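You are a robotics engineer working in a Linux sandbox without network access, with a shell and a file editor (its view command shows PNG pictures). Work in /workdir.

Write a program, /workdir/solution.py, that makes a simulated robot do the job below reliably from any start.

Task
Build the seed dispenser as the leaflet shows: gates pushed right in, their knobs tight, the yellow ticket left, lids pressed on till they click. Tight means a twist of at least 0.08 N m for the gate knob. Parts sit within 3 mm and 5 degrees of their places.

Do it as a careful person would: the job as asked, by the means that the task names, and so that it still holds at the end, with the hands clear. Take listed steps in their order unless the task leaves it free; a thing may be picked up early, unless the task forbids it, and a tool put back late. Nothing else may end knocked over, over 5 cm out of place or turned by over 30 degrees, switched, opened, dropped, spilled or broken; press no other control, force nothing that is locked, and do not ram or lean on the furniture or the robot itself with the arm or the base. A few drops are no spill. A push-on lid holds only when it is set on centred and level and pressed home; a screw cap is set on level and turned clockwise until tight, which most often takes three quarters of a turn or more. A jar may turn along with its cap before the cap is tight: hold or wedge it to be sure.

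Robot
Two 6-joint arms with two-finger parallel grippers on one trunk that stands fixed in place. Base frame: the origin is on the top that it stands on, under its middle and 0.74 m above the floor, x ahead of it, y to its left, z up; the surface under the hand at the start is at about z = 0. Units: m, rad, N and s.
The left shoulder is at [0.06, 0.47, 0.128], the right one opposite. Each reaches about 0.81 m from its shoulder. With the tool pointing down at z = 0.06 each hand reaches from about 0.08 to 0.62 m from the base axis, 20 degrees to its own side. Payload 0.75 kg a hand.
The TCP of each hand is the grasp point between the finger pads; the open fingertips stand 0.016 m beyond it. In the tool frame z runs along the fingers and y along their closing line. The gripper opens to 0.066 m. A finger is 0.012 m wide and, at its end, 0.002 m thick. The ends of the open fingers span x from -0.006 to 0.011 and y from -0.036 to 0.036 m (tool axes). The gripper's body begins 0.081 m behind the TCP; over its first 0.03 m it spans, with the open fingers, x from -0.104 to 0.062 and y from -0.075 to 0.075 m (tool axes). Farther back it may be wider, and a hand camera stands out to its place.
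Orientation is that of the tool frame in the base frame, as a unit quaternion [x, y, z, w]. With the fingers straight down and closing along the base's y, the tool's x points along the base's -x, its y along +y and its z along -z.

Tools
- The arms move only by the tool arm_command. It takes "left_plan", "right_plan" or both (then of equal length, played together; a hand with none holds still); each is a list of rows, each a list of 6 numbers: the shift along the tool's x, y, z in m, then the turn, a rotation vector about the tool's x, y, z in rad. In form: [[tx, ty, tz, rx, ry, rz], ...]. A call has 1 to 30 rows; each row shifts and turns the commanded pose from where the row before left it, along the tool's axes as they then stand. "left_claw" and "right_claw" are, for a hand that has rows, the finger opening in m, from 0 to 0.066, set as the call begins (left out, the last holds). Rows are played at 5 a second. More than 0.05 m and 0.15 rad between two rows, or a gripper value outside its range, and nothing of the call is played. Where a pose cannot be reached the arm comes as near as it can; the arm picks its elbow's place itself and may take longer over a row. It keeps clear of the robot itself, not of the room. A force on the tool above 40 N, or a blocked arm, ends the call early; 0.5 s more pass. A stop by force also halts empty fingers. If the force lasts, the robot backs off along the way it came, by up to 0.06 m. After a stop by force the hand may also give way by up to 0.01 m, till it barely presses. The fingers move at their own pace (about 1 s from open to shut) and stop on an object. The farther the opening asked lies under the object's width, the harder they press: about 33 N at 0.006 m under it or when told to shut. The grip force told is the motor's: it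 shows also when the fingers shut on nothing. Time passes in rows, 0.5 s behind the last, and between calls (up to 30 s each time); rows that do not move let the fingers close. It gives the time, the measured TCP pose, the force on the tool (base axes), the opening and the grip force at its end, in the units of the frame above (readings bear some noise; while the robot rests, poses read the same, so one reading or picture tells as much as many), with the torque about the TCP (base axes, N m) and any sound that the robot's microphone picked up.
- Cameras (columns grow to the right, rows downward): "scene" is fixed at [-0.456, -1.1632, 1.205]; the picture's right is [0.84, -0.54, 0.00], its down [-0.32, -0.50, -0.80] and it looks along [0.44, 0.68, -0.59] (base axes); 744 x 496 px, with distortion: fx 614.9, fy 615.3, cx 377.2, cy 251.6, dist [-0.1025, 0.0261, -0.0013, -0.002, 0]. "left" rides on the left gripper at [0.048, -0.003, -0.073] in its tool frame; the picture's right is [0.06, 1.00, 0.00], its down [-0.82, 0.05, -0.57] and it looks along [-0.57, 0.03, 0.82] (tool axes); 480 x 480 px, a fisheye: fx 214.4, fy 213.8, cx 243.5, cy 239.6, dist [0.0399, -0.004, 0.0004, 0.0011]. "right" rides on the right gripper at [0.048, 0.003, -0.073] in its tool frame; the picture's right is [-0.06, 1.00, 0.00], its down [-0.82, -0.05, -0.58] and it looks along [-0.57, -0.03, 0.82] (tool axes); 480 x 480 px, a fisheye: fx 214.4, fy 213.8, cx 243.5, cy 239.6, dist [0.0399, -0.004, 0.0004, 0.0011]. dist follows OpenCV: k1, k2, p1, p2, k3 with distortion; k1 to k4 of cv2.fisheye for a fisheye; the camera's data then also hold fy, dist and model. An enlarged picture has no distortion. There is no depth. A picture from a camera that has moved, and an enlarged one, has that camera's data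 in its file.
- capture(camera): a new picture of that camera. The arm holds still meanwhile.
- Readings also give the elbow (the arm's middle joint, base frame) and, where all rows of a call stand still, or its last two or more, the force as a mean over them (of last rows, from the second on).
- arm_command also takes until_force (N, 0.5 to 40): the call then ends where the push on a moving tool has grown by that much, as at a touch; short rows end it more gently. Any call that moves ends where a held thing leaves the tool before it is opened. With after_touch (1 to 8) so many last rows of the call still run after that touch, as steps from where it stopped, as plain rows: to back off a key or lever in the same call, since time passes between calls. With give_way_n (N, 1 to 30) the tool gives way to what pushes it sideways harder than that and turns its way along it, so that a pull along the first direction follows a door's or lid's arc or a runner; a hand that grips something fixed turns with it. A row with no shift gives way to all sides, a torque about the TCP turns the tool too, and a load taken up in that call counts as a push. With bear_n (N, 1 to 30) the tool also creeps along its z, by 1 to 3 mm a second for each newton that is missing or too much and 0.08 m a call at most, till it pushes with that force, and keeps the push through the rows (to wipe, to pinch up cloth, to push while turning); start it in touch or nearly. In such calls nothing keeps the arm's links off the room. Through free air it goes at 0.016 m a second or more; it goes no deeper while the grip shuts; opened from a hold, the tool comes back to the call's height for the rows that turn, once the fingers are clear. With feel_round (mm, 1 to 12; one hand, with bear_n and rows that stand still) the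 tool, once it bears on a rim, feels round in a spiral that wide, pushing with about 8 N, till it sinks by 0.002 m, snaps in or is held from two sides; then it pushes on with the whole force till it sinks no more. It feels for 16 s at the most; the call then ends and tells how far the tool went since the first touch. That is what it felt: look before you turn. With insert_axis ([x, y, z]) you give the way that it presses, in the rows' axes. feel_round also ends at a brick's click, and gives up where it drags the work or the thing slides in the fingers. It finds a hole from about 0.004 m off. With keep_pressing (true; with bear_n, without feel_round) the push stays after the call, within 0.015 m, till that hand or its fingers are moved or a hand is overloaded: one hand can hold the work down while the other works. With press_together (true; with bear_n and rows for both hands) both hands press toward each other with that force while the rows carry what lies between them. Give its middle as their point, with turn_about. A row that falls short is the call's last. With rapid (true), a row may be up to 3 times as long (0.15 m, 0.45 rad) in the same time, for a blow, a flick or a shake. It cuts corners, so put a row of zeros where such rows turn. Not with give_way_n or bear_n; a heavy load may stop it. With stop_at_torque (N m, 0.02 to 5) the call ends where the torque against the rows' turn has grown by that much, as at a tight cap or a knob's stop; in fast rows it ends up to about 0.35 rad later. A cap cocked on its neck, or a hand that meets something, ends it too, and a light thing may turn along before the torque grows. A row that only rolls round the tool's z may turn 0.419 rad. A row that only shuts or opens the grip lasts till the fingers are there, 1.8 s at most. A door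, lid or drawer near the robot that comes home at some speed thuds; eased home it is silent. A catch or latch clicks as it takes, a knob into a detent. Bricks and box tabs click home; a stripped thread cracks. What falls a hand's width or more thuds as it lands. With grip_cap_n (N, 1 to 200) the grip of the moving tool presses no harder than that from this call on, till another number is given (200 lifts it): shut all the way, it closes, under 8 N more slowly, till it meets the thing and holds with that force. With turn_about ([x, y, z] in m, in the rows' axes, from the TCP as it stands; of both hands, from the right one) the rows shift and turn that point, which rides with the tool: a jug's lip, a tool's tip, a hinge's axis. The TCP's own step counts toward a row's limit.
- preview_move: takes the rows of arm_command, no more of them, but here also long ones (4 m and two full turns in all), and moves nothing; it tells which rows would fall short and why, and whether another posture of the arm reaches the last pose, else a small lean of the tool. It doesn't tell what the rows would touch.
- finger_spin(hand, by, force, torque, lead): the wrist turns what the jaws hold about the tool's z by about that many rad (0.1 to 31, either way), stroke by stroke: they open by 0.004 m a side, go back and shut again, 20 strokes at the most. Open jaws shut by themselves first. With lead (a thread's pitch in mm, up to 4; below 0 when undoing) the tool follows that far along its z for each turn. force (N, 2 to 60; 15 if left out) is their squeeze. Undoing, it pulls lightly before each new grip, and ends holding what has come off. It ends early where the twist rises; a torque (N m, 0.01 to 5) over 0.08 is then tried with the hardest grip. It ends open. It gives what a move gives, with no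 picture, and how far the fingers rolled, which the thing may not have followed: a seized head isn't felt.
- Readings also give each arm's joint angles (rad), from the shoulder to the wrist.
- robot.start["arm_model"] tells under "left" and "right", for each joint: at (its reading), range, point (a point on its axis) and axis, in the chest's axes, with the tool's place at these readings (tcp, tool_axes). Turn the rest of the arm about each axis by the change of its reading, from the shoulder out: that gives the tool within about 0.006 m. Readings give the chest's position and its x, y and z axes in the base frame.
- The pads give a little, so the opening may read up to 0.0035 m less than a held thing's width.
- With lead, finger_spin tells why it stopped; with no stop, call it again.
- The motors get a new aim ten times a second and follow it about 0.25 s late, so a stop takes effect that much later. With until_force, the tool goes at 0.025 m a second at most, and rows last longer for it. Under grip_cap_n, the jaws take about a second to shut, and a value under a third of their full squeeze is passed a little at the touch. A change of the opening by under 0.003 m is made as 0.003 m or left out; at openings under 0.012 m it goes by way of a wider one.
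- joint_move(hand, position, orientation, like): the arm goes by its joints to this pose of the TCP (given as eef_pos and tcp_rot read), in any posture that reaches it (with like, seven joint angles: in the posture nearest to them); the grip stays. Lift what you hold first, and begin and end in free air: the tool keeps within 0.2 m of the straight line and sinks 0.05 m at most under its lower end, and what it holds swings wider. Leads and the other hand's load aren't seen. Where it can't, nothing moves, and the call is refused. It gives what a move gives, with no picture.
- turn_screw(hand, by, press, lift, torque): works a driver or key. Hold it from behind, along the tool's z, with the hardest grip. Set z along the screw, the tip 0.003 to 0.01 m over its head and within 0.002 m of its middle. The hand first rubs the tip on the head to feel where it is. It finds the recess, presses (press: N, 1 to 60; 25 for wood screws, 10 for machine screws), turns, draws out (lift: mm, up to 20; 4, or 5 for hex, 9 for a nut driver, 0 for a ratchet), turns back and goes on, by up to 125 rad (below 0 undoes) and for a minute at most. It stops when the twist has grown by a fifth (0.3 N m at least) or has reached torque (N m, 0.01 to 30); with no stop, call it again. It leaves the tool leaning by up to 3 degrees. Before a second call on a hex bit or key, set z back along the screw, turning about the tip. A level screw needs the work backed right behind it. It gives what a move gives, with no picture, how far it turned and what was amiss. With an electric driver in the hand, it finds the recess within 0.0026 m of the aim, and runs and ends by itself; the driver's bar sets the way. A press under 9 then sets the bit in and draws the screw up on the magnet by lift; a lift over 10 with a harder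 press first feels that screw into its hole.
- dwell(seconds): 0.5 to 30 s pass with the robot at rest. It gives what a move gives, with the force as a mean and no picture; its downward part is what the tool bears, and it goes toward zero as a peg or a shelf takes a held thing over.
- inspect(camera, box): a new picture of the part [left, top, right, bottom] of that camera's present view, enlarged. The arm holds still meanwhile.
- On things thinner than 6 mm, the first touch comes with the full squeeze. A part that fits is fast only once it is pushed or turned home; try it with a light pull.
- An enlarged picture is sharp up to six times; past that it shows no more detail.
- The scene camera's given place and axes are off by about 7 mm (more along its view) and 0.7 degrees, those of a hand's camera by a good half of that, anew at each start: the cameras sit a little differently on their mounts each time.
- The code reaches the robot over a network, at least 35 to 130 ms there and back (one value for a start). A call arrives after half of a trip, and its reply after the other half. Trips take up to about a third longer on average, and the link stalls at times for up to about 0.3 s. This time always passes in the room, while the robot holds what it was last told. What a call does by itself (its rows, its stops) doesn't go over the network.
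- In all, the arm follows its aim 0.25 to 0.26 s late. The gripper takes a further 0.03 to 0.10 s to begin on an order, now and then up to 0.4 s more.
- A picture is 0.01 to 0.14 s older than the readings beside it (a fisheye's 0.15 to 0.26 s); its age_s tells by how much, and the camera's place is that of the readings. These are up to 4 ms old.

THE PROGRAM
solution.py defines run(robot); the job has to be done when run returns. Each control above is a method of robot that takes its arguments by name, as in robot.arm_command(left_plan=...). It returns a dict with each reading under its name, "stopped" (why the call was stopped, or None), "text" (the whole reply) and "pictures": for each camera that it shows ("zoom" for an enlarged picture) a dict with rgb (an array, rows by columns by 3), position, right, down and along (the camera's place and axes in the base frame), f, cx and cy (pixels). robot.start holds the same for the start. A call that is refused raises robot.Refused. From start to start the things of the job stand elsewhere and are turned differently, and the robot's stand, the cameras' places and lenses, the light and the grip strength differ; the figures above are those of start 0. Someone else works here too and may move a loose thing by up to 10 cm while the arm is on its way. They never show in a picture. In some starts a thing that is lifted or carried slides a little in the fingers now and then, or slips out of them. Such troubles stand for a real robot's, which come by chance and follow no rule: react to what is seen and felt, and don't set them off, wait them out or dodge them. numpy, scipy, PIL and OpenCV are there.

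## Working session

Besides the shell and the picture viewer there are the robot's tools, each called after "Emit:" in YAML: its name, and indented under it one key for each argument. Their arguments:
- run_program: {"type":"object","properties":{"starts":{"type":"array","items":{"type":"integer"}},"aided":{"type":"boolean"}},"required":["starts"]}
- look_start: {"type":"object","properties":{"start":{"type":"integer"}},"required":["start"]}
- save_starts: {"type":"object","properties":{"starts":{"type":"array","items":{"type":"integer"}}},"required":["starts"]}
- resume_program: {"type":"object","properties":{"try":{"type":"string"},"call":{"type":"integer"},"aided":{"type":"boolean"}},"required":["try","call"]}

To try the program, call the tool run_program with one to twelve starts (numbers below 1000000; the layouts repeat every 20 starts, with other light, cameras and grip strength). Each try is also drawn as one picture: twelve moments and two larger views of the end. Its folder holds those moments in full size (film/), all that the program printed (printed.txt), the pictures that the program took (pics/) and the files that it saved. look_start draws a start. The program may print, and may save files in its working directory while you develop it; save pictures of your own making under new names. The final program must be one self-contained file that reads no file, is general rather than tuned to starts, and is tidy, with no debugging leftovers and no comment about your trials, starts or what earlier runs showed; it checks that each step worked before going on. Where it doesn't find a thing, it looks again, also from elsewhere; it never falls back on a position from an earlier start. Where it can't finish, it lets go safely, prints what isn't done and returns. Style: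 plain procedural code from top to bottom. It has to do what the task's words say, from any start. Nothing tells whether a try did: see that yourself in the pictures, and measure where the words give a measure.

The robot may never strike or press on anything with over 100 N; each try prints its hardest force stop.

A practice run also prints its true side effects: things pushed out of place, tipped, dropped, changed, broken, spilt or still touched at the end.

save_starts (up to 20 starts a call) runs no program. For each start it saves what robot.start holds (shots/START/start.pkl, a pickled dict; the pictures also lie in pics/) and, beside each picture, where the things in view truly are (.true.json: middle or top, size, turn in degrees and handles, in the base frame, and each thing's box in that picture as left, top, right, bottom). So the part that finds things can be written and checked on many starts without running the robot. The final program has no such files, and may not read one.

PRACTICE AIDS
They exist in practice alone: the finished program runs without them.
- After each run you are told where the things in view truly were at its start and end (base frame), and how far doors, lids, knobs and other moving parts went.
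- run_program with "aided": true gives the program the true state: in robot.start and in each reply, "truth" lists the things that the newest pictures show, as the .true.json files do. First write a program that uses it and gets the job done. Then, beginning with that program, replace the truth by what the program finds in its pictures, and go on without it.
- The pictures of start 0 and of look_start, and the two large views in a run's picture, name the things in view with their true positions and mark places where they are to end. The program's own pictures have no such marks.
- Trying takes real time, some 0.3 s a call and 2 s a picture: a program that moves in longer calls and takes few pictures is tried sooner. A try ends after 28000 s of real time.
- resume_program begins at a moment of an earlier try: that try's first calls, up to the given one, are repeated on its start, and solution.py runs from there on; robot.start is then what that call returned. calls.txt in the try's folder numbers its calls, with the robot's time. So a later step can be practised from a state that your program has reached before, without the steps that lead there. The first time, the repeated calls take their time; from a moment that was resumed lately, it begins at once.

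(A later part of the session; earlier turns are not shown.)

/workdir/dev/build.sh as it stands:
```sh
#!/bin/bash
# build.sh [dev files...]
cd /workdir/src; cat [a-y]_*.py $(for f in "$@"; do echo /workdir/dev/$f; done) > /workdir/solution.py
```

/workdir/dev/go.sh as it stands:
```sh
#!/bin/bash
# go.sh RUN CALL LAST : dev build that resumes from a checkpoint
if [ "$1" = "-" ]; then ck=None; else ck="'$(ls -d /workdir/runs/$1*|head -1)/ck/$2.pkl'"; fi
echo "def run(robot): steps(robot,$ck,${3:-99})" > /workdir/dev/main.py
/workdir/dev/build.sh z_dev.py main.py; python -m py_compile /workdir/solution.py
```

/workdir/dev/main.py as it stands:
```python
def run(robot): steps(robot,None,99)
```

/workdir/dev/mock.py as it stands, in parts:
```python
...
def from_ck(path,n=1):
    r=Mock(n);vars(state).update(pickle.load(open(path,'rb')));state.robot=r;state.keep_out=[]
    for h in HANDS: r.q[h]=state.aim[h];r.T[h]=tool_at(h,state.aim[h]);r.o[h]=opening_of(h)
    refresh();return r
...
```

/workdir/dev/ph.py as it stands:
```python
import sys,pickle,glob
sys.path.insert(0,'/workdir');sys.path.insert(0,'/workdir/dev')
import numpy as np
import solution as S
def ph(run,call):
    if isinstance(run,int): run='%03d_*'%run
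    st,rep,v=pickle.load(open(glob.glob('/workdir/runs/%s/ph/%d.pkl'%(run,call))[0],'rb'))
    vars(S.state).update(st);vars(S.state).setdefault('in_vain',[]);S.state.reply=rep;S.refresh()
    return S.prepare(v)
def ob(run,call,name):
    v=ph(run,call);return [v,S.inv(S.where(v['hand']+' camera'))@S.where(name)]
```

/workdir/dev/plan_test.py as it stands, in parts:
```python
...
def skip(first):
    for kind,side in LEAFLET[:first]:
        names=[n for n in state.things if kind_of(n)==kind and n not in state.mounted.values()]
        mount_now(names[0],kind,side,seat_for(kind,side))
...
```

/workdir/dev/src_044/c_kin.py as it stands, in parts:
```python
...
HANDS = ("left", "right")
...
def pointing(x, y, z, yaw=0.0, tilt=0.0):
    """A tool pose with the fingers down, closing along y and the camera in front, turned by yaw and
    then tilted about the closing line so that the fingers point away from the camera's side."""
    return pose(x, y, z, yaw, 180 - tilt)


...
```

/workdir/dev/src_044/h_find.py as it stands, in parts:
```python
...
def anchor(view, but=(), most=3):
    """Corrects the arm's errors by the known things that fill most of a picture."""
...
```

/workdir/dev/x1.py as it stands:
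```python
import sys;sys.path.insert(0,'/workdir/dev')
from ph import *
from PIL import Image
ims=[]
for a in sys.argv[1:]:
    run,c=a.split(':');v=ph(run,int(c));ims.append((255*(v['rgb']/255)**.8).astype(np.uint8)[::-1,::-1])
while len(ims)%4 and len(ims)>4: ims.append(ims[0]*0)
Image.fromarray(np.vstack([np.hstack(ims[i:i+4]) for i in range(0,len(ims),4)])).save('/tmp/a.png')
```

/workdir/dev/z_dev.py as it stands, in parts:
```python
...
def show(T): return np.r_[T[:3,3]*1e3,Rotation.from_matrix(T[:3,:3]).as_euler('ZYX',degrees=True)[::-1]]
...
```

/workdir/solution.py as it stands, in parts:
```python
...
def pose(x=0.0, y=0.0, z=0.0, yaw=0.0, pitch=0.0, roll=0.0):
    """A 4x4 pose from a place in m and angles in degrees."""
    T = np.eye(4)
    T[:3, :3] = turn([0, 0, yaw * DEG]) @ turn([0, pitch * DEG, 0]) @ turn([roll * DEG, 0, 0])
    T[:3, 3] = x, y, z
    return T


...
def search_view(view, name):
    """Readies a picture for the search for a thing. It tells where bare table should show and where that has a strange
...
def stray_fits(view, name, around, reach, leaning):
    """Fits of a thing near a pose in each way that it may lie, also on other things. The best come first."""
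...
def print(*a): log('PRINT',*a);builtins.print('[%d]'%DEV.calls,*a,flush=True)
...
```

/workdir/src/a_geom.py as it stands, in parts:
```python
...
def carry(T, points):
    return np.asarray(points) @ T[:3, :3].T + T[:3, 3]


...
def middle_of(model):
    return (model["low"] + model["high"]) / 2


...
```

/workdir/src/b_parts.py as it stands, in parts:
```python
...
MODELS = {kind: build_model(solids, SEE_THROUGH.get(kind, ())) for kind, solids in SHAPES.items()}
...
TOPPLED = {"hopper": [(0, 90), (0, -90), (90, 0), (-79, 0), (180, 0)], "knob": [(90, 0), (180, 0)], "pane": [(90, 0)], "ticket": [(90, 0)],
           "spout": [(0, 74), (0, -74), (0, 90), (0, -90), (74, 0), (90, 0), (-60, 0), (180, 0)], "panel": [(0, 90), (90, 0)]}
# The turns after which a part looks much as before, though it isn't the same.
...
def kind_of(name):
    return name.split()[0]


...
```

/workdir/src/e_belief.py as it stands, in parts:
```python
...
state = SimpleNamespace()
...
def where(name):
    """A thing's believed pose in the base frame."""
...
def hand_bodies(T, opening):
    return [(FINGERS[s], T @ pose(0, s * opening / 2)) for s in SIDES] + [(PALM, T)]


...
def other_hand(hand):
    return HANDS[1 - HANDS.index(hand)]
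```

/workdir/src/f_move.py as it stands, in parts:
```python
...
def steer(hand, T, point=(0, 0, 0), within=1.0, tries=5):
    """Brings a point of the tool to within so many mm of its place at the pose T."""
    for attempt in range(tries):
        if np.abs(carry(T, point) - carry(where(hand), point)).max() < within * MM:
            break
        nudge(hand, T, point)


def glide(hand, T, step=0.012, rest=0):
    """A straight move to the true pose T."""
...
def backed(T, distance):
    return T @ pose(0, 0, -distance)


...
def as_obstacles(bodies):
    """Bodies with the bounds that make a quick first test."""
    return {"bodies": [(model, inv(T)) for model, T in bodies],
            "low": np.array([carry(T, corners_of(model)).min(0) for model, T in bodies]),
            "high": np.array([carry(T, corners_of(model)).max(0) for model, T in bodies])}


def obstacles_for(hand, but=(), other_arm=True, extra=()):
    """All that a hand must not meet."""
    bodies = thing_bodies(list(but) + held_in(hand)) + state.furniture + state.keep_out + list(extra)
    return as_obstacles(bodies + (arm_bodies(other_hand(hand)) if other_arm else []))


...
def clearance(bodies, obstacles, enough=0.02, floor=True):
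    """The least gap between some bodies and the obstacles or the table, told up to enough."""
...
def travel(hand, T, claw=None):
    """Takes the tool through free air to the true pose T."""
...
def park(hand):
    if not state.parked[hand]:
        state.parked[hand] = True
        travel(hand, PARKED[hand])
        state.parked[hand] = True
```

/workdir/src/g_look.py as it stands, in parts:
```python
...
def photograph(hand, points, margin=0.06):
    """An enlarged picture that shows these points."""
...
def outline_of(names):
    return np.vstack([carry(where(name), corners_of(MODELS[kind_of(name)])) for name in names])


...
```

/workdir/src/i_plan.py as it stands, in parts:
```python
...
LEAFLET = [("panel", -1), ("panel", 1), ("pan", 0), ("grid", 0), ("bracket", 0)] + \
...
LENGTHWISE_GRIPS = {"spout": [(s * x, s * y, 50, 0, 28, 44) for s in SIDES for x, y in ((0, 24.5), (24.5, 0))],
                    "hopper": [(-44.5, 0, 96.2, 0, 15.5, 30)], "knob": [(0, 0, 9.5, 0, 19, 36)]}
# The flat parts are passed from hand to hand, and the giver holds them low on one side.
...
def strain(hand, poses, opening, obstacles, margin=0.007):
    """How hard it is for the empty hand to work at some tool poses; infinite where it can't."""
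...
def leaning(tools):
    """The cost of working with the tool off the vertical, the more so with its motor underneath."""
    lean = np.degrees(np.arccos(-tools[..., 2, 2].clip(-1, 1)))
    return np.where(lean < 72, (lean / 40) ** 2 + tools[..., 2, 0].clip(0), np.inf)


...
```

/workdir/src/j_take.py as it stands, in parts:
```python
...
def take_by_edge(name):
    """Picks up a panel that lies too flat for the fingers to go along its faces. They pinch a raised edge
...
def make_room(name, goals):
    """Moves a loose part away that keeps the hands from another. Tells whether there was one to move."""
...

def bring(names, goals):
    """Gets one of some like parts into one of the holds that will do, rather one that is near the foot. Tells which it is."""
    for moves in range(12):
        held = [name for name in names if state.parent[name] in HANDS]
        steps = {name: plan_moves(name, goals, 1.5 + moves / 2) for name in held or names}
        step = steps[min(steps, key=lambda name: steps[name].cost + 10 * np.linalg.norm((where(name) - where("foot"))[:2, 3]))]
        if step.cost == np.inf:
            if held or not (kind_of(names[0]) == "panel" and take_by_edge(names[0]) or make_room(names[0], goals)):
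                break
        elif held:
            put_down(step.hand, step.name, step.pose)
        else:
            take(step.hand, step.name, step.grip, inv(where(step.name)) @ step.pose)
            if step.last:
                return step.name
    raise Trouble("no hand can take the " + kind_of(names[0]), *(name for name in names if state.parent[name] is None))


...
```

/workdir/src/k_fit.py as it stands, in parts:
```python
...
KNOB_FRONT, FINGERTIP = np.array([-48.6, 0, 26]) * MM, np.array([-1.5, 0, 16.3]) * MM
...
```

```bash
cd /workdir && grep -n "STRAY\|FIND AGAIN\|EXAMINE\|PRINT\|DROPPED\|FOUND\|TRUTH\|CHECKPOINT trouble\|PLAN" runs/045_start11/log.txt | cut -c1-230 | grep -A14 "DROPPED bracket"; cat dev/plan_test.py | head -60
```

```text
431:[310 413s] DROPPED bracket from [233. 353. 133.  -1.  -2.  -3.] opening 0.0627
435:[313 417s] PRINT Trouble: forced drop of bracket.
437:[313 417s] CHECKPOINT trouble call 313 real 712 cpu 59
440:[320 426s] FIND AGAIN bracket [230. 354.   0.   0.   0.  -2.]
447:[322 429s] STRAY #217 bracket [230. 354.  -2.] 0.12 ['0.22/0.12 [278. 379.  28.] [ 2. -4. -2.]', '0.23/0.06 [205. 385.  42.] [-2.  6. -3.]', '0.23/0.06 [209. 399.  23.] [ 0.  0. -0.]']
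454:[324 437s] STRAY #224 bracket [230. 354.  -2.] 0.12 ['0.28/0.20 [269. 353.  22.] [ 2.  1. -1.]', '0.25/0.20 [269. 383.  24.] [ 1.  1. -2.]', '0.25/0.19 [264. 389.  32.] [ 4.  4. -0.]']
461:[326 443s] STRAY #231 bracket [269. 353.  -2.] 0.04 ['0.47/0.42 [237. 375.  85.] [45. 40. 55.]', '0.43/0.36 [254. 376.  58.] [-1. 57. -3.]', '0.47/0.35 [235. 372.  87.] [ -46.  -38. -123.]']
463:[329 455s] STRAY #233 bracket [269. 353.  -2.] 0.04 ['0.47/0.38 [255. 375.  61.] [-5. 56. -8.]', '0.48/0.38 [235. 338.  90.] [ -54.  -18. -106.]', '0.47/0.32 [276. 394.  55.] [ -6.  54. -10.]']
465:[329 455s] EXAMINE True
466:[329 455s] FOUND bracket [236. 376.  47.  -5.  56.  -8.]
469:[330 455s] TRUTH bracket [256. 375.  60.] tilt 55 yaw -98 [{'centre': [0.253, 0.376, 0.049], 'yaw': -92.0, 'tilt': 90}]
471:[330 455s]   PLAN bracket 1.9 left grip [ 0.  0. 25.] yaw 0 tilt 30 True cpu 78
474:[332 466s] PRINT Trouble: the bracket is not where it was.
476:[332 466s] CHECKPOINT trouble call 332 real 808 cpu 78
477:[338 474s] FIND AGAIN bracket [236. 376.  47.  -5.  56.  -8.]
import sys;sys.path.insert(0,'/workdir/dev')
from mock import *
import glob,re
out=[]
S.sense=lambda *a,**k:.8
S.sense_together=lambda *a,**k:.8
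S.photograph=lambda h,*a:dict(hand=h)
S.weight0=S.weight_on_joints;S.SAG_LIFTING=S.SAG_LOWERING=S.SAG_RESTING=0
oc=S.close_on
def gd(g):
    T=g.tool@inv(PINCH);return 'z%d:%d/%d'%(T[2,3]*1e3,round(np.degrees(np.arctan2(T[1,1],T[0,1]))-90+180)%360-180,g.tilt)
def co(h,n,g,t): state.robot.o[h]=g.width;sc=S.set_claw;S.set_claw=lambda h,o:sc(h,g.width);oc(h,n,g,t);S.set_claw=sc;out.append('%s:%s(%s)'%(h[0],n.replace(' ','')[:3]+n[-1],gd(g)))
S.close_on=co
S.press=lambda *a:None
S.screw_on=lambda h,n,s:S.glide(h,tool_for(n,s,0))
S.click_on=lambda h,n,s:S.glide(h,tool_for(n,s,0))
S.slack=lambda h,c:np.zeros(6)
S.sits_right=lambda *a:True
pd=S.put_down
def p(h,n,T): out.append('@%d,%d,%d%s'%(*show(T)[[0,1,5]],'' if stands(T) else 'L'));pd(h,n,T)
S.put_down=p
lj=S.look_at_joint
def l(n,s):
    if state.parked['right'] and kind_of(n)!='knob': out.append('NOWATCH')
    return lj(n,s)
S.look_at_joint=l
wd=S.wander
def w(*a): r=wd(*a);out.append('RRT:'+'/'.join(f.name for f in traceback.extract_stack()[-4:-2])+(str(len(r)) if r else '!'));return r
S.wander=w
def survey_ck(n):
    for d in sorted(glob.glob('/workdir/runs/0[23]*_start%d'%n)+glob.glob('/workdir/runs/0[23]*_start%d'%(n+20)),reverse=True):
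        try: m=re.search(r'CHECKPOINT survey call (\d+)',open(d+'/log.txt').read())
        except Exception: continue
        if m and int(m.group(1))<200: return d+'/ck/%s.pkl'%m.group(1)
def load(n):
    r=from_ck(survey_ck(n));state.unsure=set()
    for k,v in dict(astray=set(),clicked=False,doubts=[],tickets={1:'ticket 1',-1:'ticket 2'}).items(): vars(state).setdefault(k,v)
    return r
def skip(first):
    for kind,side in LEAFLET[:first]:
        names=[n for n in state.things if kind_of(n)==kind and n not in state.mounted.values()]
        mount_now(names[0],kind,side,seat_for(kind,side))
if __name__=='__main__':
  first,last=int(sys.argv[1]),int(sys.argv[2])
  for n in map(int,sys.argv[3:]):
    r=load(n);out.clear();t=time.time();skip(first)
    try:
        for kind,side in LEAFLET[first:last]: S.mount(seat_for(kind,side))
    except Trouble as e: out.append('FAIL %s %s'%(e,[f.name for f in traceback.extract_tb(e.__traceback__)][1:]))
    print(n,'cpu %.0fs sim %.0f calls %d'%(time.time()-t,r.t,r.calls),' '.join(out),flush=True)
```

```bash
cd /workdir && python - <<'E'
p='src/b_parts.py';s=open(p).read()
s=s.replace('''(-60, 0), (180, 0)], "panel": [(0, 90), (90, 0)]}''','''(-60, 0), (180, 0)], "panel": [(0, 90), (90, 0)],
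           "bracket": [(90, 0), (-90, 0)]}''')
open(p,'w').write(s)
E
dev/go.sh - 0 99; cat dev/mock.py | head -50; cat dev/fall_test.py; cat > /tmp/t6.py <<'E'
import sys,glob,re;sys.path.insert(0,'/workdir/dev')
from ph import *
import solution as S, cv2, time
from solution import *
S.log=lambda *a:print(*a) if 'STRAY' in a[0] else 0; S.draw=lambda *a,**k:None
for c,reach,lean in ((322,.12,False),(324,.12,False),(326,.04,True),(329,.04,True)):
    v=S.search_view(ph('045_start11',c),'bracket');t=time.process_time()
    S.stray_fits(v,'bracket',pose(.23,.354,0,-2) if reach>.1 else pose(.255,.37),reach,lean);print(time.process_time()-t)
E
python /tmp/t6.py
```

```text
# kinematic stand-in for the robot, to test the planning offline
import sys,pickle,json,traceback,time
sys.path.insert(0,'/workdir')
import numpy as np
import solution as S
from solution import *
class Mock:
    class Refused(Exception): pass
    def __init__(s,n):
        s.start=pickle.load(open('/workdir/shots/%d/start.pkl'%n,'rb'));s.q={h:read_joints(s.start,h) for h in HANDS};s.T={h:tool_at(h,s.q[h]) for h in HANDS};s.o={h:.066 for h in HANDS};s.t=0;s.calls=0;s.pics=0
    def reply(s):
        r={'stopped':None,'text':'','clock':s.t}
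        for h in HANDS:
            q=joints_for(h,s.T[h]);q=s.q[h] if q is None else q;s.q[h]=q
            r.update({h+'_joint angles':np.insert(q,2,0),h+'_eef_pos':s.T[h][:3,3],h+'_opening':s.o[h],h+'_force':[0,0,0],h+'_moment':[0,0,0]})
        return r
    def arm_command(s,**a):
        s.calls+=1;s.t+=.6
        for h in HANDS:
            assert len(a.get(h+'_plan',[]))<=30
            for row in a.get(h+'_plan',[]):
                assert np.linalg.norm(row[:3])<.05 and np.linalg.norm(row[3:])<.15,row
                s.T[h]=s.T[h]@twist(np.array(row));s.t+=.2
            if h+'_claw' in a: s.o[h]=a[h+'_claw']
        return s.reply()
    def inspect(s,camera,box):
        s.pics+=1;assert box[2]>box[0] and box[3]>box[1]
        return {'pictures':{'zoom':dict(rgb=np.full((480,480,3),100,np.uint8),f=400,cx=240,cy=400)}}
NAMES={'dispenser foot':'foot','bin bracket':'bracket','spill pan':'pan','spill grid':'grid','side panel':'panel','spout housing':'spout','slide gate':'gate','seed hopper':'hopper','hopper pane':'pane','chia price ticket':'ticket 1','flax price ticket':'ticket 2'}
def setup(n):
    r=Mock(n);start_beliefs(r);refresh();state.parked={h:False for h in HANDS};state.unknown=[]
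    tr=json.load(open('/workdir/shots/%d/pics/000_scene.true.json'%n))['things'];by={}
    for t in tr: by.setdefault(NAMES.get(t['name'],t['name']),[]).append(pose(t['centre'][0],t['centre'][1],0,t['yaw']+90))
    for k in('foot','pan','grid','bracket'): enter(k,by[k][0])
    for k,dx in(('spout',.005),('gate',0),('hopper',.0047)):
        for i,T in enumerate(by[k]): enter('%s %d'%(k,i+1),T@pose(dx))
    T=by['panel'][0].copy();T[:3,3]=(by['panel'][0][:3,3]+by['panel'][1][:3,3])/2;enter('block',T)
    enter('rack',by['ticket 1'][0]@pose(.06))
    g=min(by['gate'],key=lambda T:T[1,3])[:3,3]
    for i in(1,2): enter('lid %d'%i,pose(g[0]-.03,g[1]-.02-.08*i,0,0));enter('knob %d'%i,pose(g[0]-.05+.05*i-.05,g[1]-.27,0,0))
    for h in HANDS: park(h)
    return r
def mount_now(name,kind,side,seat):
    believe(name,seat.holder,seat.pose,spread(.3,.3));state.mounted[kind,side]=name
def from_ck(path,n=1):
    r=Mock(n);vars(state).update(pickle.load(open(path,'rb')));state.robot=r;state.keep_out=[]
    for h in HANDS: r.q[h]=state.aim[h];r.T[h]=tool_at(h,state.aim[h]);r.o[h]=opening_of(h)
    refresh();return r
def show(T): return np.r_[T[:3,3]*1e3,Rotation.from_matrix(T[:3,:3]).as_euler('ZYX',degrees=True)[::-1]].round(1)
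from plan_test import *
kind=sys.argv[1];first=[k for k,_ in LEAFLET].index(kind)
for n in map(int,sys.argv[2:]):
    rng=np.random.default_rng(n)
    for rep in range(3):
        r=load(n);out.clear();skip(first+rep%2)
        names=[x for x in state.things if kind_of(x)==kind and x not in state.mounted.values()]
        name=names[0]
        for other in names[1:]: state.mounted['x',0]=other
        rests=resting_poses(kind);k=rng.integers(1,len(rests));ob=obstacles_for('left',[name],other_arm=False)
        c=where(name)[:2,3] if rep<2 else np.array([.28,0])
        while 1:
            T=pose(*c+rng.normal(size=2)*.04,0,rng.uniform(0,360))@rests[k]
            if clearance([(MODELS[kind],T)],ob,floor=False)>.002: break
        believe(name,None,T,spread(1,1));t=time.time()
        try: S.fetch([name],seat_for(*LEAFLET[first+rep%2]))
        except Trouble as e: out.append('FAIL %s %s'%(e,[f.name for f in traceback.extract_tb(e.__traceback__)][1:]))
        print(n,TOPPLED[kind][k-1],(carry(T,middle_of(MODELS[kind]))[:2]*1e3).round(),'%.0fs'%(time.time()-t),' '.join(out),flush=True)
[0] STRAY #1 bracket [230. 354.  -2.] 0.12 ['0.66/0.64 [245. 375.  46.] [-90.  89. -93.]', '0.62/0.59 [243. 378.  51.] [88. 85. 87.]', '0.58/0.55 [241. 371.  60.] [-72.  87. -75.]']
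[0] 5.181330631000001
[0] STRAY #1 bracket [230. 354.  -2.] 0.12 ['0.55/0.58 [244. 377.  47.] [76. 89. 73.]', '0.50/0.53 [244. 377.  49.] [ -48.  -89. -134.]', '0.50/0.51 [245. 376.  46.] [ -73.  -89. -110.]']
[0] 5.381249296
[0] STRAY #1 bracket [255. 370.   0.] 0.04 ['0.58/0.62 [244. 377.  49.] [81. 90. 78.]', '0.53/0.55 [243. 377.  50.] [ -68.  -90. -114.]', '0.35/0.33 [227. 377.  49.] [ 124.  -90. -126.]']
[0] 8.801361875000001
[0] STRAY #1 bracket [255. 370.   0.] 0.04 ['0.66/0.69 [246. 376.  48.] [179.  90. 177.]', '0.59/0.59 [246. 376.  48.] [162. -90.  16.]', '0.49/0.43 [239. 377.  59.] [ 7. 89.  5.]']
[0] 9.732753025000001
```

```bash
cd /workdir/dev && sed -i "s/doubts=\[\],tickets/doubts=[],in_vain=[],tickets/" plan_test.py && python - <<'E'
s=open('fall_test.py').read()
s=s.replace("skip(first+rep%2)","two=LEAFLET[first][1]!=0;skip(first+rep%2*two)").replace("LEAFLET[first+rep%2]","LEAFLET[first+rep%2*two]")
open('fall_test.py','w').write(s)
E
cd /tmp && timeout 550 python /workdir/dev/fall_test.py bracket 0 3 5 7 11 2>&1 | cut -c1-250
```

```text
/workdir/solution.py:2601: UserWarning: Gimbal lock detected. Setting third angle to zero since it is not possible to uniquely determine all angles.
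  if before: before(*a,**k)
Traceback (most recent call last):
  File "/workdir/dev/fall_test.py", line 16, in <module>
    try: S.fetch([name],seat_for(*LEAFLET[first+rep%2*two]))
         ~~~~~~~^^^^^^^^^^^^^^^^^^^^^^^^^^^^^^^^^^^^^^^^^^^^
  File "/workdir/solution.py", line 2107, in fetch
    return bring(names, [(cost, "left", grip) for cost, grip in mounting])
  File "/workdir/solution.py", line 2051, in bring
    take(step.hand, step.name, step.grip, inv(where(step.name)) @ step.pose)
    ~~~~^^^^^^^^^^^^^^^^^^^^^^^^^^^^^^^^^^^^^^^^^^^^^^^^^^^^^^^^^^^^^^^^^^^^
  File "/workdir/solution.py", line 1967, in take
    grasp(hand, name, grip, turned)
    ~~~~~^^^^^^^^^^^^^^^^^^^^^^^^^^
  File "/workdir/solution.py", line 2602, in g
    r=f(*a,**k)
  File "/workdir/solution.py", line 1953, in grasp
    look_at_loose(hand, name)
    ~~~~~~~~~~~~~^^^^^^^^^^^^
  File "/workdir/solution.py", line 1922, in look_at_loose
    check_facing(view, name)
    ~~~~~~~~~~~~^^^^^^^^^^^^
  File "/workdir/solution.py", line 1907, in check_facing
    supports = [support_for(view, name, where(name) @ turned) for turned in turns]
                ~~~~~~~~~~~^^^^^^^^^^^^^^^^^^^^^^^^^^^^^^^^^^
  File "/workdir/solution.py", line 2602, in g
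    r=f(*a,**k)
  File "/workdir/solution.py", line 1208, in support_for
    seen = gather([placed(view)], model, fit_in(view, model, T, spread(1, 1), blockers, T)["pose"], blockers)[0]
                                         ~~~~~~^^^^^^^^^^^^^^^^^^^^^^^^^^^^^^^^^^^^^^^^^^^
  File "/workdir/solution.py", line 2559, in fit_in
    f=_fit_in(view,model,T,cov,blockers,start)
  File "/workdir/solution.py", line 1163, in fit_in
    found = polish([placed(view)], model, start, T, np.linalg.cholesky(cov), blockers)
  File "/workdir/solution.py", line 503, in polish
    seen = gather(views, model, T, blockers)
  File "/workdir/solution.py", line 451, in gather
    return [sight(v, model, inv(v["eye"]) @ T, [(m, inv(v["eye"]) @ U) for m, U in blockers]) for v in views]
            ~~~~~^^^^^^^^^^^^^^^^^^^^^^^^^^^^^^^^^^^^^^^^^^^^^^^^^^^^^^^^^^^^^^^^^^^^^^^^^^^^
  File "/workdir/solution.py", line 409, in sight
    uv = project(view, X)
  File "/workdir/solution.py", line 392, in project
    return points[..., :2] / points[..., 2:] * view["f"] + [view["cx"], view["cy"]]
                                               ~~~~^^^^^
KeyError: 'f'
```

```bash
cd /workdir/dev && sed -i "s/^S.press=lambda/S.check_facing=lambda *a:None\nS.log=lambda *a:None\nS.press=lambda/" plan_test.py && cd /tmp && timeout 550 python -W ignore /workdir/dev/fall_test.py bracket 0 3 5 7 11 2>&1 | cut -c1-250
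```

```text
Traceback (most recent call last):
  File "/workdir/dev/fall_test.py", line 16, in <module>
    try: S.fetch([name],seat_for(*LEAFLET[first+rep%2*two]))
         ~~~~~~~^^^^^^^^^^^^^^^^^^^^^^^^^^^^^^^^^^^^^^^^^^^^
  File "/workdir/solution.py", line 2107, in fetch
    return bring(names, [(cost, "left", grip) for cost, grip in mounting])
  File "/workdir/solution.py", line 2051, in bring
    take(step.hand, step.name, step.grip, inv(where(step.name)) @ step.pose)
    ~~~~^^^^^^^^^^^^^^^^^^^^^^^^^^^^^^^^^^^^^^^^^^^^^^^^^^^^^^^^^^^^^^^^^^^^
  File "/workdir/solution.py", line 1967, in take
    grasp(hand, name, grip, turned)
    ~~~~~^^^^^^^^^^^^^^^^^^^^^^^^^^
  File "/workdir/solution.py", line 2603, in g
    if after: after(r,*a,**k)
              ~~~~~^^^^^^^^^^
  File "/workdir/solution.py", line 2610, in <lambda>
    wrap('grasp',lambda h,n,g,t:log('GRASP',h,n,gdesc(g),show(where(n)).round()),lambda r,h,n,g,t:log('  opening %.1f'%(opening_of(h)*1e3),'grip',state.reply[h+'_gripper_force']))
                                                                                                                                                  ~~~~~~~~~~~^^^^^^^^^^^^^^^^^^^^
KeyError: 'left_gripper_force'
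```

```bash
cd /workdir/dev && ./build.sh && cd /tmp && timeout 550 python -W ignore /workdir/dev/fall_test.py bracket 0 3 5 7 11 2>&1 | cut -c1-250
```

```text
0 (-90, 0) [209. 356.] 2s l:brat(z20:0/-140) @240,352,30L l:brat(z24:-180/30)
0 (-90, 0) [189. 332.] 1s FAIL ('no hand can take the bracket', 'bracket') ['fetch', 'bring']
0 (-90, 0) [257. -24.] 1s FAIL ('no hand can take the bracket', 'bracket') ['fetch', 'bring']
3 (-90, 0) [201. 278.] 5s l:brat(z20:0/-140) @320,332,30L l:brat(z24:0/-30) @300,320,0 l:brat(z23:0/10)
3 (90, 0) [228. 272.] 1s FAIL ('no hand can take the bracket', 'bracket') ['fetch', 'bring']
3 (-90, 0) [310.   8.] 6s l:brat(z20:0/-140) @280,292,30L l:brat(z24:0/-30) @300,320,0 l:brat(z23:0/10)
5 (-90, 0) [196. 335.] 4s l:gat1(z11:0/0) @160,120,-60 l:brat(z24:-180/30) @300,320,-120 l:brat(z23:0/10)
5 (-90, 0) [294. 349.] 1s FAIL ('no hand can take the bracket', 'bracket') ['fetch', 'bring']
5 (90, 0) [152.  21.] 3s r:brat(z20:-180/-140) @140,108,150L l:brat(z25:0/40)
7 (-90, 0) [267. 316.] 2s l:brat(z24:0/-30) @280,300,0 l:brat(z23:0/0)
7 (-90, 0) [237. 288.] 2s l:brat(z24:0/-30) @280,300,0 l:brat(z23:0/0)
7 (90, 0) [322. -32.] 3s l:brat(z20:-180/-140) @99,212,-30L l:brat(z25:0/40)
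11 (90, 0) [271. 422.] 0s l:brat(z25:0/40)
11 (90, 0) [205. 352.] 0s l:brat(z25:0/40)
11 (-90, 0) [266.  37.] 1s FAIL ('no hand can take the bracket', 'bracket') ['fetch', 'bring']
```

```bash
cd /workdir && python - <<'E'
p='src/i_plan.py';s=open(p).read()
s=s.replace('''"knob": [(0, 0, 9.5, 0, 19, 36)]}''','''"knob": [(0, 0, 9.5, 0, 19, 36)],
                    "bracket": [(-40, 0, 22.7, 0, 14.5, 32), (43, 0, 31.7, 0, 32.5, 48)]}''')
open(p,'w').write(s)
E
dev/build.sh && cd /tmp && timeout 550 python -W ignore /workdir/dev/fall_test.py bracket 0 3 5 7 11 2>&1 | cut -c1-250;  grep -n "STRAY\|FIND AGAIN\|EXAMINE\|PRINT\|DROPPED\|FOUND\|TRUTH\|CHECKPOINT trouble\|CHECKPOINT found\|PLAN\|ROOM" /workdir/runs/045_start15/log.txt | cut -c1-200 | grep -A22 "DROPPED hopper"; grep -n "STRAY\|FIND AGAIN\|EXAMINE\|PRINT\|DROPPED\|FOUND\|TRUTH\|CHECKPOINT trouble\|CHECKPOINT found\|PLAN\|ROOM" /workdir/runs/045_start17/log.txt | cut -c1-200 | grep -A22 "DROPPED hopper"
```

```text
0 (-90, 0) [209. 356.] 2s l:brat(z31:117/90) @240,352,30L l:brat(z24:-180/30)
0 (-90, 0) [189. 332.] 2s l:brat(z31:0/-90) @196,340,180L l:brat(z24:-180/30)
0 (-90, 0) [257. -24.] 2s l:brat(z31:0/-80) @196,340,180L l:brat(z24:-180/30)
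3 (-90, 0) [201. 278.] 3s l:brat(z31:0/-90) @288,299,-120L l:brat(z24:0/-30) @300,320,0 l:brat(z23:0/10)
3 (90, 0) [228. 272.] 2s l:brat(z22:117/-90) @312,340,-120L l:brat(z25:0/40)
3 (-90, 0) [310.   8.] 4s l:brat(z31:0/-90) @248,259,-120L l:brat(z24:0/-30) @300,320,0 l:brat(z23:0/10)
5 (-90, 0) [196. 335.] 3s l:brat(z31:117/90) @312,340,60L l:brat(z24:0/-30) @300,320,-30 l:brat(z23:0/10)
5 (-90, 0) [294. 349.] 3s l:brat(z31:117/90) @312,340,60L l:brat(z24:0/-30) @300,320,-30 l:brat(z23:0/10)
5 (90, 0) [152.  21.] 2s l:brat(z22:117/-90) @144,120,180L l:brat(z25:0/40)
7 (-90, 0) [267. 316.] 2s l:brat(z24:0/-30) @280,300,0 l:brat(z23:0/0)
7 (-90, 0) [237. 288.] 2s l:brat(z24:0/-30) @280,300,0 l:brat(z23:0/0)
7 (90, 0) [322. -32.] 2s r:brat(z22:117/-90) @96,-40,0L l:brat(z25:0/40)
11 (90, 0) [271. 422.] 0s l:brat(z25:0/40)
11 (90, 0) [205. 352.] 0s l:brat(z25:0/40)
11 (-90, 0) [266.  37.] 2s l:brat(z31:0/-90) @139,308,-150L l:brat(z24:-180/30)
1018:[691 1062s] DROPPED hopper 2 from [515. -55. 173.  11. -12.   0.] opening 0.0659
1019:[694 1066s] PRINT Trouble: forced drop of hopper 2.
1021:[694 1066s] CHECKPOINT trouble call 694 real 1897 cpu 190
1022:[701 1074s] FIND AGAIN hopper 2 [501. -60.   0.   0.   0.   0.]
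1026:[703 1077s] STRAY #481 hopper 2 [497. -61.   0.] 0.12 ['0.32/0.34 [518. -58.  29.] [89.  1. 89.]', '0.26/0.29 [519. -48.  28.] [-89.  -0. -91.]', '0.25/0.25 [514. -58.  36.] [ -37.  -73. -143.]']
1029:[705 1086s] STRAY #484 hopper 2 [518. -58.   0.] 0.04 ['0.40/0.42 [519. -58.  29.] [90.  0. 89.]', '0.32/0.35 [518. -49.  30.] [-89.  -0. -91.]', '0.26/0.28 [517. -60.  34.] [89. -6. 90.]']
1031:[707 1102s] STRAY #486 hopper 2 [518. -58.   0.] 0.04 ['0.41/0.38 [518. -57.  29.] [90. -0. 90.]', '0.30/0.27 [518. -48.  29.] [-90.   0. -90.]', '0.18/0.16 [543. -29.  27.] [ -90.   -0. -180.]']
1033:[707 1102s] EXAMINE True
1034:[707 1102s] FOUND hopper 2 [461. -52.  29.  90.  -0.  90.]
1035:[707 1102s] CHECKPOINT found hopper 2 call 707 real 1996 cpu 223
1037:[708 1102s] TRUTH hopper 2 [518. -57.  29.] tilt 89 yaw 0 [{'centre': [0.513, -0.057, 0.029], 'yaw': 88.0, 'tilt': 90}]
1039:[708 1102s]   PLAN hopper 2 inf cpu 224
1040:[708 1102s] MAKE ROOM hopper 2
1041:[708 1102s]   PLAN hopper 2 inf cpu 225
1042:[708 1102s]   PLAN hopper 2 inf cpu 226
1043:[708 1102s]   PLAN hopper 2 inf cpu 227
1044:[708 1102s]   PLAN hopper 2 inf cpu 228
1045:[708 1102s] PRINT Trouble: no hand can take the hopper.
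1047:[708 1102s] CHECKPOINT trouble call 708 real 2021 cpu 228
1048:[713 1128s] FIND AGAIN hopper 2 [461. -52.  29.  90.  -0.  90.]
1052:[715 1132s] STRAY #491 hopper 2 [518. -57.  90.] 0.12 ['0.34/0.36 [518. -58.  29.] [89.  0. 90.]', '0.27/0.30 [518. -48.  30.] [-89.  -0. -90.]', '0.24/0.26 [515. -56.  36.] [ -18.  -81. -164.]']
1055:[717 1141s] STRAY #494 hopper 2 [518. -58.  90.] 0.04 ['0.40/0.43 [518. -58.  29.] [90. -0. 90.]', '0.32/0.35 [518. -48.  30.] [-89.   0. -91.]', '0.28/0.27 [517. -62.  38.] [89.  4. 89.]']
1057:[719 1156s] STRAY #496 hopper 2 [518. -58.  90.] 0.04 ['0.41/0.38 [518. -57.  29.] [90. -0. 90.]', '0.30/0.27 [518. -48.  29.] [-90.   0. -90.]', '0.23/0.21 [518. -59.  33.] [89.  5. 89.]']
871:[614 910s] DROPPED hopper 1 from [ 417. -146.  172.    3.   -3.    6.] opening 0.066
872:[617 914s] PRINT Trouble: forced drop of hopper 1.
874:[617 914s] CHECKPOINT trouble call 617 real 1595 cpu 147
875:[624 922s] FIND AGAIN hopper 1 [ 411. -148.    0.    0.    0.    5.]
882:[626 925s] STRAY #388 hopper 1 [ 407. -149.    5.] 0.12 ['0.20/0.09 [513. -75.  36.] [-18. -79.  73.]', '0.18/0.07 [495. -97.  55.] [  33.  -78. -155.]', '0.17/0.05 [505. -81.  44.] [-81.  84. -29
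889:[628 935s] STRAY #395 hopper 1 [ 407. -149.    5.] 0.12 ['0.17/0.13 [527. -93.  38.] [ -8. -80.  54.]', '0.21/0.11 [492. -95.  45.] [-8. 83. 48.]', '0.21/0.11 [ 512. -101.   33.] [  25.  -75. -163
896:[630 945s] STRAY #402 hopper 1 [ 277. -149.    5.] 0.12 ['0.17/-0.02 [ 342. -208.   56.] [-23. -79. 105.]', '0.19/-0.04 [ 349. -212.   39.] [-29. -78. 110.]', '0.14/-0.05 [ 365. -212.   55.] [  4.
903:[632 954s] STRAY #409 hopper 1 [ 407. -279.    5.] 0.12 ['0.14/-0.02 [ 492. -169.   58.] [  1.  -3. -27.]', '0.15/-0.02 [ 491. -183.   58.] [  0.  -2. -48.]', '0.15/-0.03 [ 470. -184.   60.] [  3.
908:[634 964s] STRAY #414 hopper 1 [407. -19.   5.] 0.12 ['0.17/0.12 [505. -82.  45.] [-106.   85.  -53.]', '0.16/0.11 [494. -82.  62.] [-69.  85. -17.]', '0.14/0.09 [519. -85.  39.] [-32. -77.  87.]'
912:[636 975s] STRAY #418 hopper 1 [ 537. -149.    5.] 0.12 ['0.22/0.22 [511. -94.  51.] [ 91.  -2. 144.]', '0.25/0.20 [506. -99.  28.] [ 92.  -4. 145.]', '0.22/0.19 [515. -87.  29.] [ 90.  -6. 143.]'
914:[638 985s] STRAY #420 hopper 1 [511. -94.   5.] 0.04 ['0.37/0.40 [508. -88.  50.] [-89.  69. -46.]', '0.36/0.35 [510. -91.  43.] [ 89. -69. 135.]', '0.24/0.25 [505. -82.  62.] [  35.  -71. -167.]'
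918:[640 1001s] STRAY #424 hopper 1 [511. -94.   5.] 0.04 ['0.38/0.38 [508. -88.  49.] [-90.  69. -46.]', '0.19/0.17 [ 509. -103.   51.] [ 89. -69. 135.]', '0.18/0.17 [510. -86.  41.] [ 91.  19. 135.]
920:[640 1001s] EXAMINE True
921:[640 1001s] FOUND hopper 1 [ 468. -129.   45.  -90.   69.  -46.]
922:[640 1001s] CHECKPOINT found hopper 1 call 640 real 1834 cpu 214
924:[641 1001s] TRUTH hopper 1 [508. -88.  49.] tilt 89 yaw -135 [{'centre': [0.507, -0.082, 0.05], 'yaw': -45.0, 'tilt': 90}]
926:[641 1001s]   PLAN hopper 1 13.1 right grip [0. 0. 7.] yaw 0 tilt 100 False cpu 215
937:[653 1033s]   PLAN hopper 1 9.7 right held False cpu 217
944:[663 1052s]   PLAN hopper 1 4.1 left grip [  0.   0. 105.] yaw 0 tilt 40 True cpu 219
1012:[704 1114s]   PLAN hopper 2 5.5 right grip [  0.   0. 105.] yaw 0 tilt 30 False cpu 234
1015:[707 1126s] PRINT Trouble: the hopper is not where it was.
1017:[707 1126s] CHECKPOINT trouble call 707 real 2055 cpu 234
1018:[712 1132s] FIND AGAIN hopper 2 [472. -20.   0.   0.  -0.   7.]
```

```bash
cd /workdir && grep -n "FIND AGAIN\|PRINT\|FOUND\|TRUTH\|CHECKPOINT found" runs/045_start17/log.txt | cut -c1-200 | sed -n '/hopper 2/,$p' | head -12; python - <<'E'
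from PIL import Image
import glob
ims=[Image.open(sorted(glob.glob('/workdir/runs/045_start%d/film/*'%n))[-1]) for n in (15,17)]
print([i.size for i in ims])
w=sum(i.width for i in ims);o=Image.new('RGB',(w,ims[0].height));x=0
for i in ims:o.paste(i,(x,0));x+=i.width
o.save('/tmp/b.png')
E
dev/go.sh - 0 99; python dev/x1.py 045_start15:703 045_start15:707 045_start17:707 045_start17:716
```

```text
1018:[712 1132s] FIND AGAIN hopper 2 [472. -20.   0.   0.  -0.   7.]
1029:[718 1160s] FOUND hopper 2 [472. -18.   5. -17.  -0.   1.]
1030:[718 1160s] CHECKPOINT found hopper 2 call 718 real 2153 cpu 267
1032:[719 1160s] TRUTH hopper 2 [467.  -1.  60.] tilt 17 yaw -88 [{'centre': [0.464, 0.006, 0.061], 'yaw': -88.0, 'tilt': 18}]
1040:[719 1160s] PRINT Trouble: no hand can take the hopper.
1043:[724 1188s] FIND AGAIN hopper 2 [472. -18.   5. -17.  -0.   1.]
1052:[730 1215s] FOUND hopper 2 [472. -17.   6. -18.  -1.   2.]
1053:[730 1215s] CHECKPOINT found hopper 2 call 730 real 2269 cpu 304
1055:[731 1215s] TRUTH hopper 2 [466.  -0.  61.] tilt 17 yaw -88 [{'centre': [0.464, 0.006, 0.061], 'yaw': -88.0, 'tilt': 18}]
1063:[731 1215s] PRINT Trouble: no hand can take the hopper.
1066:[736 1241s] FIND AGAIN hopper 2 [472. -17.   6. -18.  -1.   2.]
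1077:[742 1270s] FOUND hopper 2 [472. -17.   5. -17.  -0.   1.]
[(640, 400), (640, 400)]
```

View /tmp/a.png

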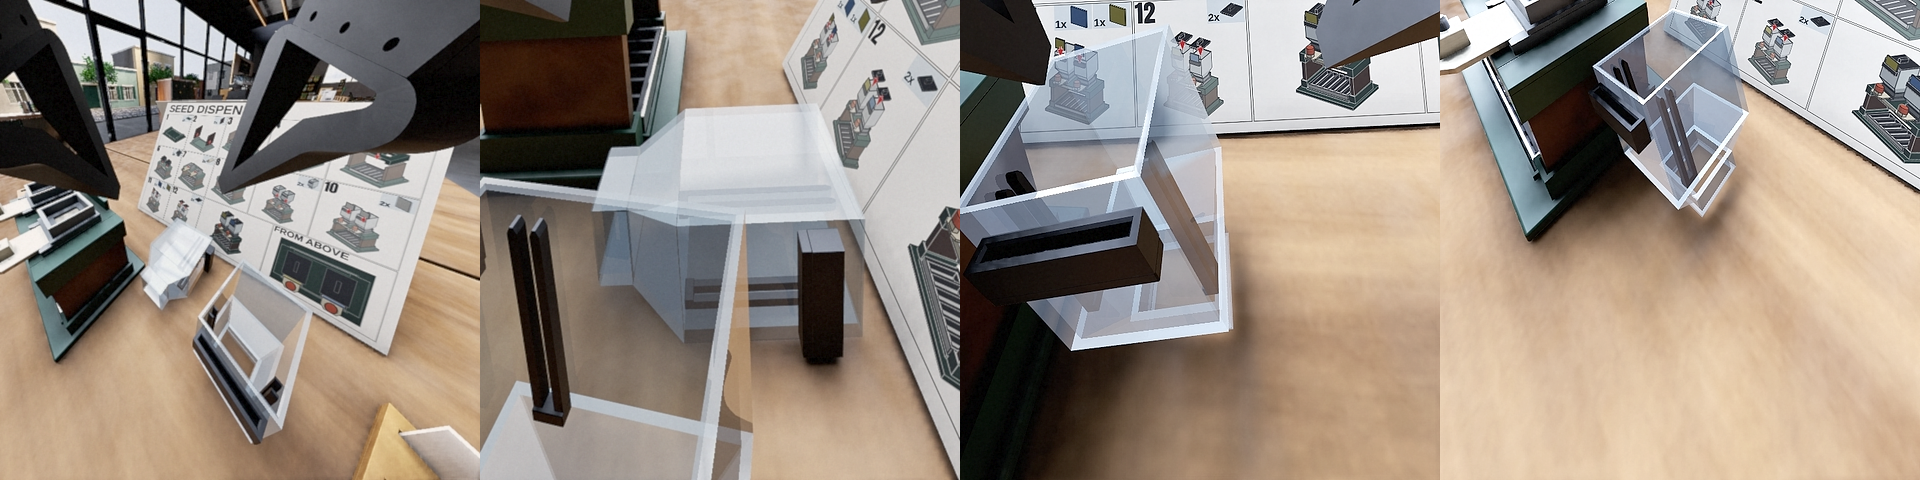

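```bash
cd /workdir && python - <<'E'
p='src/j_take.py';s=open(p).read()
s=s.replace('''def bring(names, goals):''','''def push_strokes(name):
    """Strokes of the shut fingertips that would push a part into the open: the room that it gains, their start and their way."""
    model, T = MODELS[kind_of(name)], where(name)
    part, others = as_obstacles([(model, T)]), obstacles_for("left", [name], other_arm=False)
    x, y, z = carry(T, middle_of(model))
    for heading in range(0, 360, 20):
        way = pose(yaw=heading)[:3, 0]
        gaps = [clearance([(model, pose(*way * d) @ T)], others, 0.06, False) for d in (0, 0.015, 0.035, 0.055)]
        for yaw, tilt in product(range(0, 360, 30), (0, 20, 40)) if min(gaps) > min(gaps[0], 0.003) - 0.002 else ():
            line = [pose(*way * d) @ pointing(x, y, min(z, 0.015), yaw, tilt) @ pose(*-FINGERTIP) for d in np.arange(-0.15, 0, 0.005)]
            clear = list(takewhile(lambda tool: clearance(hand_bodies(tool, 0), part, 0.005, False) > 0.004, line))
            if 0 < len(clear) < len(line):
                yield gaps[-1], clear[-1], way


def push_clear(name):
    """Pushes a part that no hand can take a little way from what hems it in."""
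    everything, others = (obstacles_for("left", but, other_arm=False) for but in ((), [name]))
    options = [(strain(hand, [start, backed(start, 0.03), backed(start, 0.07)], 0, everything) - 100 * room + leaning(start)
                + strain(hand, [pose(*way * d) @ start for d in (0.02, 0.04, 0.06)], 0, others), hand, start, way)
               for (room, start, way), hand in product(push_strokes(name), HANDS)]
    cost, hand, start, way = min(options + [(np.inf,) * 4], key=lambda option: option[0])
    if cost < np.inf:
        park(other_hand(hand))
        travel(hand, backed(start, 0.07), claw=0.0)
        anchor(photograph(hand, outline_of([name]), 0.6), [name])
        glide(hand, backed(start, 0.01), 0.008)
        steer(hand, start, within=2, tries=2)
        glide(hand, pose(*way * 0.06) @ where(hand), 0.004)
        glide(hand, pose(*way * -0.015) @ backed(where(hand), 0.07), 0.008, rest=2)


def bring(names, goals):''')
s=s.replace('''            if held or not (kind_of(names[0]) == "panel" and take_by_edge(names[0]) or make_room(names[0], goals)):
                break
''','''            if held:
                break
            if not (kind_of(names[0]) == "panel" and take_by_edge(names[0]) or make_room(names[0], goals)):
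                push_clear(names[0])
                break
''')
open(p,'w').write(s)
E
dev/build.sh; cat > /tmp/t7.py <<'E'
import sys;sys.path.insert(0,'/workdir/dev')
from plan_test import *
S.anchor=lambda *a:None
for ck in ('045_start15/ck/707.pkl','045_start17/ck/718.pkl'):
    r=from_ck('/workdir/runs/'+ck);state.in_vain=[];state.unsure=set()
    t=time.time();st=list(push_strokes('hopper 2'));print(len(st),time.time()-t,sorted({(round(np.degrees(np.arctan2(w[1],w[0]))),round(g*1e3)) for g,s,w in st}))
    g0=S.glide
    def g(h,T,*a,**k): print('glide',h,show(T));g0(h,T,*a,**k)
    S.glide=g
    push_clear('hopper 2');print(time.time()-t);S.glide=g0
    print({n:show(where(n))[[0,1,5]] for n in state.things if state.parent[n] is None},show(state.furniture[-1][1]))
E
python /tmp/t7.py
```

```text
102 0.34690308570861816 [(-160, 12), (-140, 3), (180, 6)]
0.7456698417663574
{'foot': array([ 4.203e+02,  9.180e+01, -3.000e-01]), 'block': array([433.6, 432.5,  -5.1]), 'hopper 1': array([ 482.1, -163.2,  -11.3]), 'hopper 2': array([460.8, -52. ,  89.6]), 'rack': array([ 462.9, -282.3,  -23.4]), 'lid 1': array([ 187.1, -113.3,   -9.4]), 'lid 2': array([228. , -21.4,  -4.7]), 'knob 1': array([ 313.2, -277.2,    9.8]), 'knob 2': array([259.5, -98.9, -23.5])} [ 5.915e+02 -8.480e+01  6.300e+00  3.000e-01 -1.500e+00  2.600e+00]
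309 1.052518606185913 [(-160, 16), (-140, 30), (-120, 40), (-100, 47), (-80, 42), (-60, 25), (-40, 21), (-20, 12), (0, 5), (180, 1)]
glide right [401.7 -18.8  34.2 180.   40.  -90. ]
glide right [461.7 -12.3  26.5 180.   40.  -90. ]
glide right [446.7 -57.3  80.1 180.   40.  -90. ]
3.340266466140747
{'foot': array([432. , 139.5,   1.1]), 'block': array([575.2, 455.4,  31.3]), 'hopper 2': array([472. , -17.7,   1.5]), 'rack': array([ 396. , -245.8,   -9.1]), 'lid 1': array([135.9,  47.7, -24.9]), 'lid 2': array([243. ,  18.7,  -2.6]), 'knob 1': array([217.2, -74. ,  -7.3]), 'knob 2': array([ 271.9, -104.5,    6.3])} [ 5.685e+02 -9.290e+01  7.200e+00  3.000e-01 -0.000e+00  5.800e+00]
```

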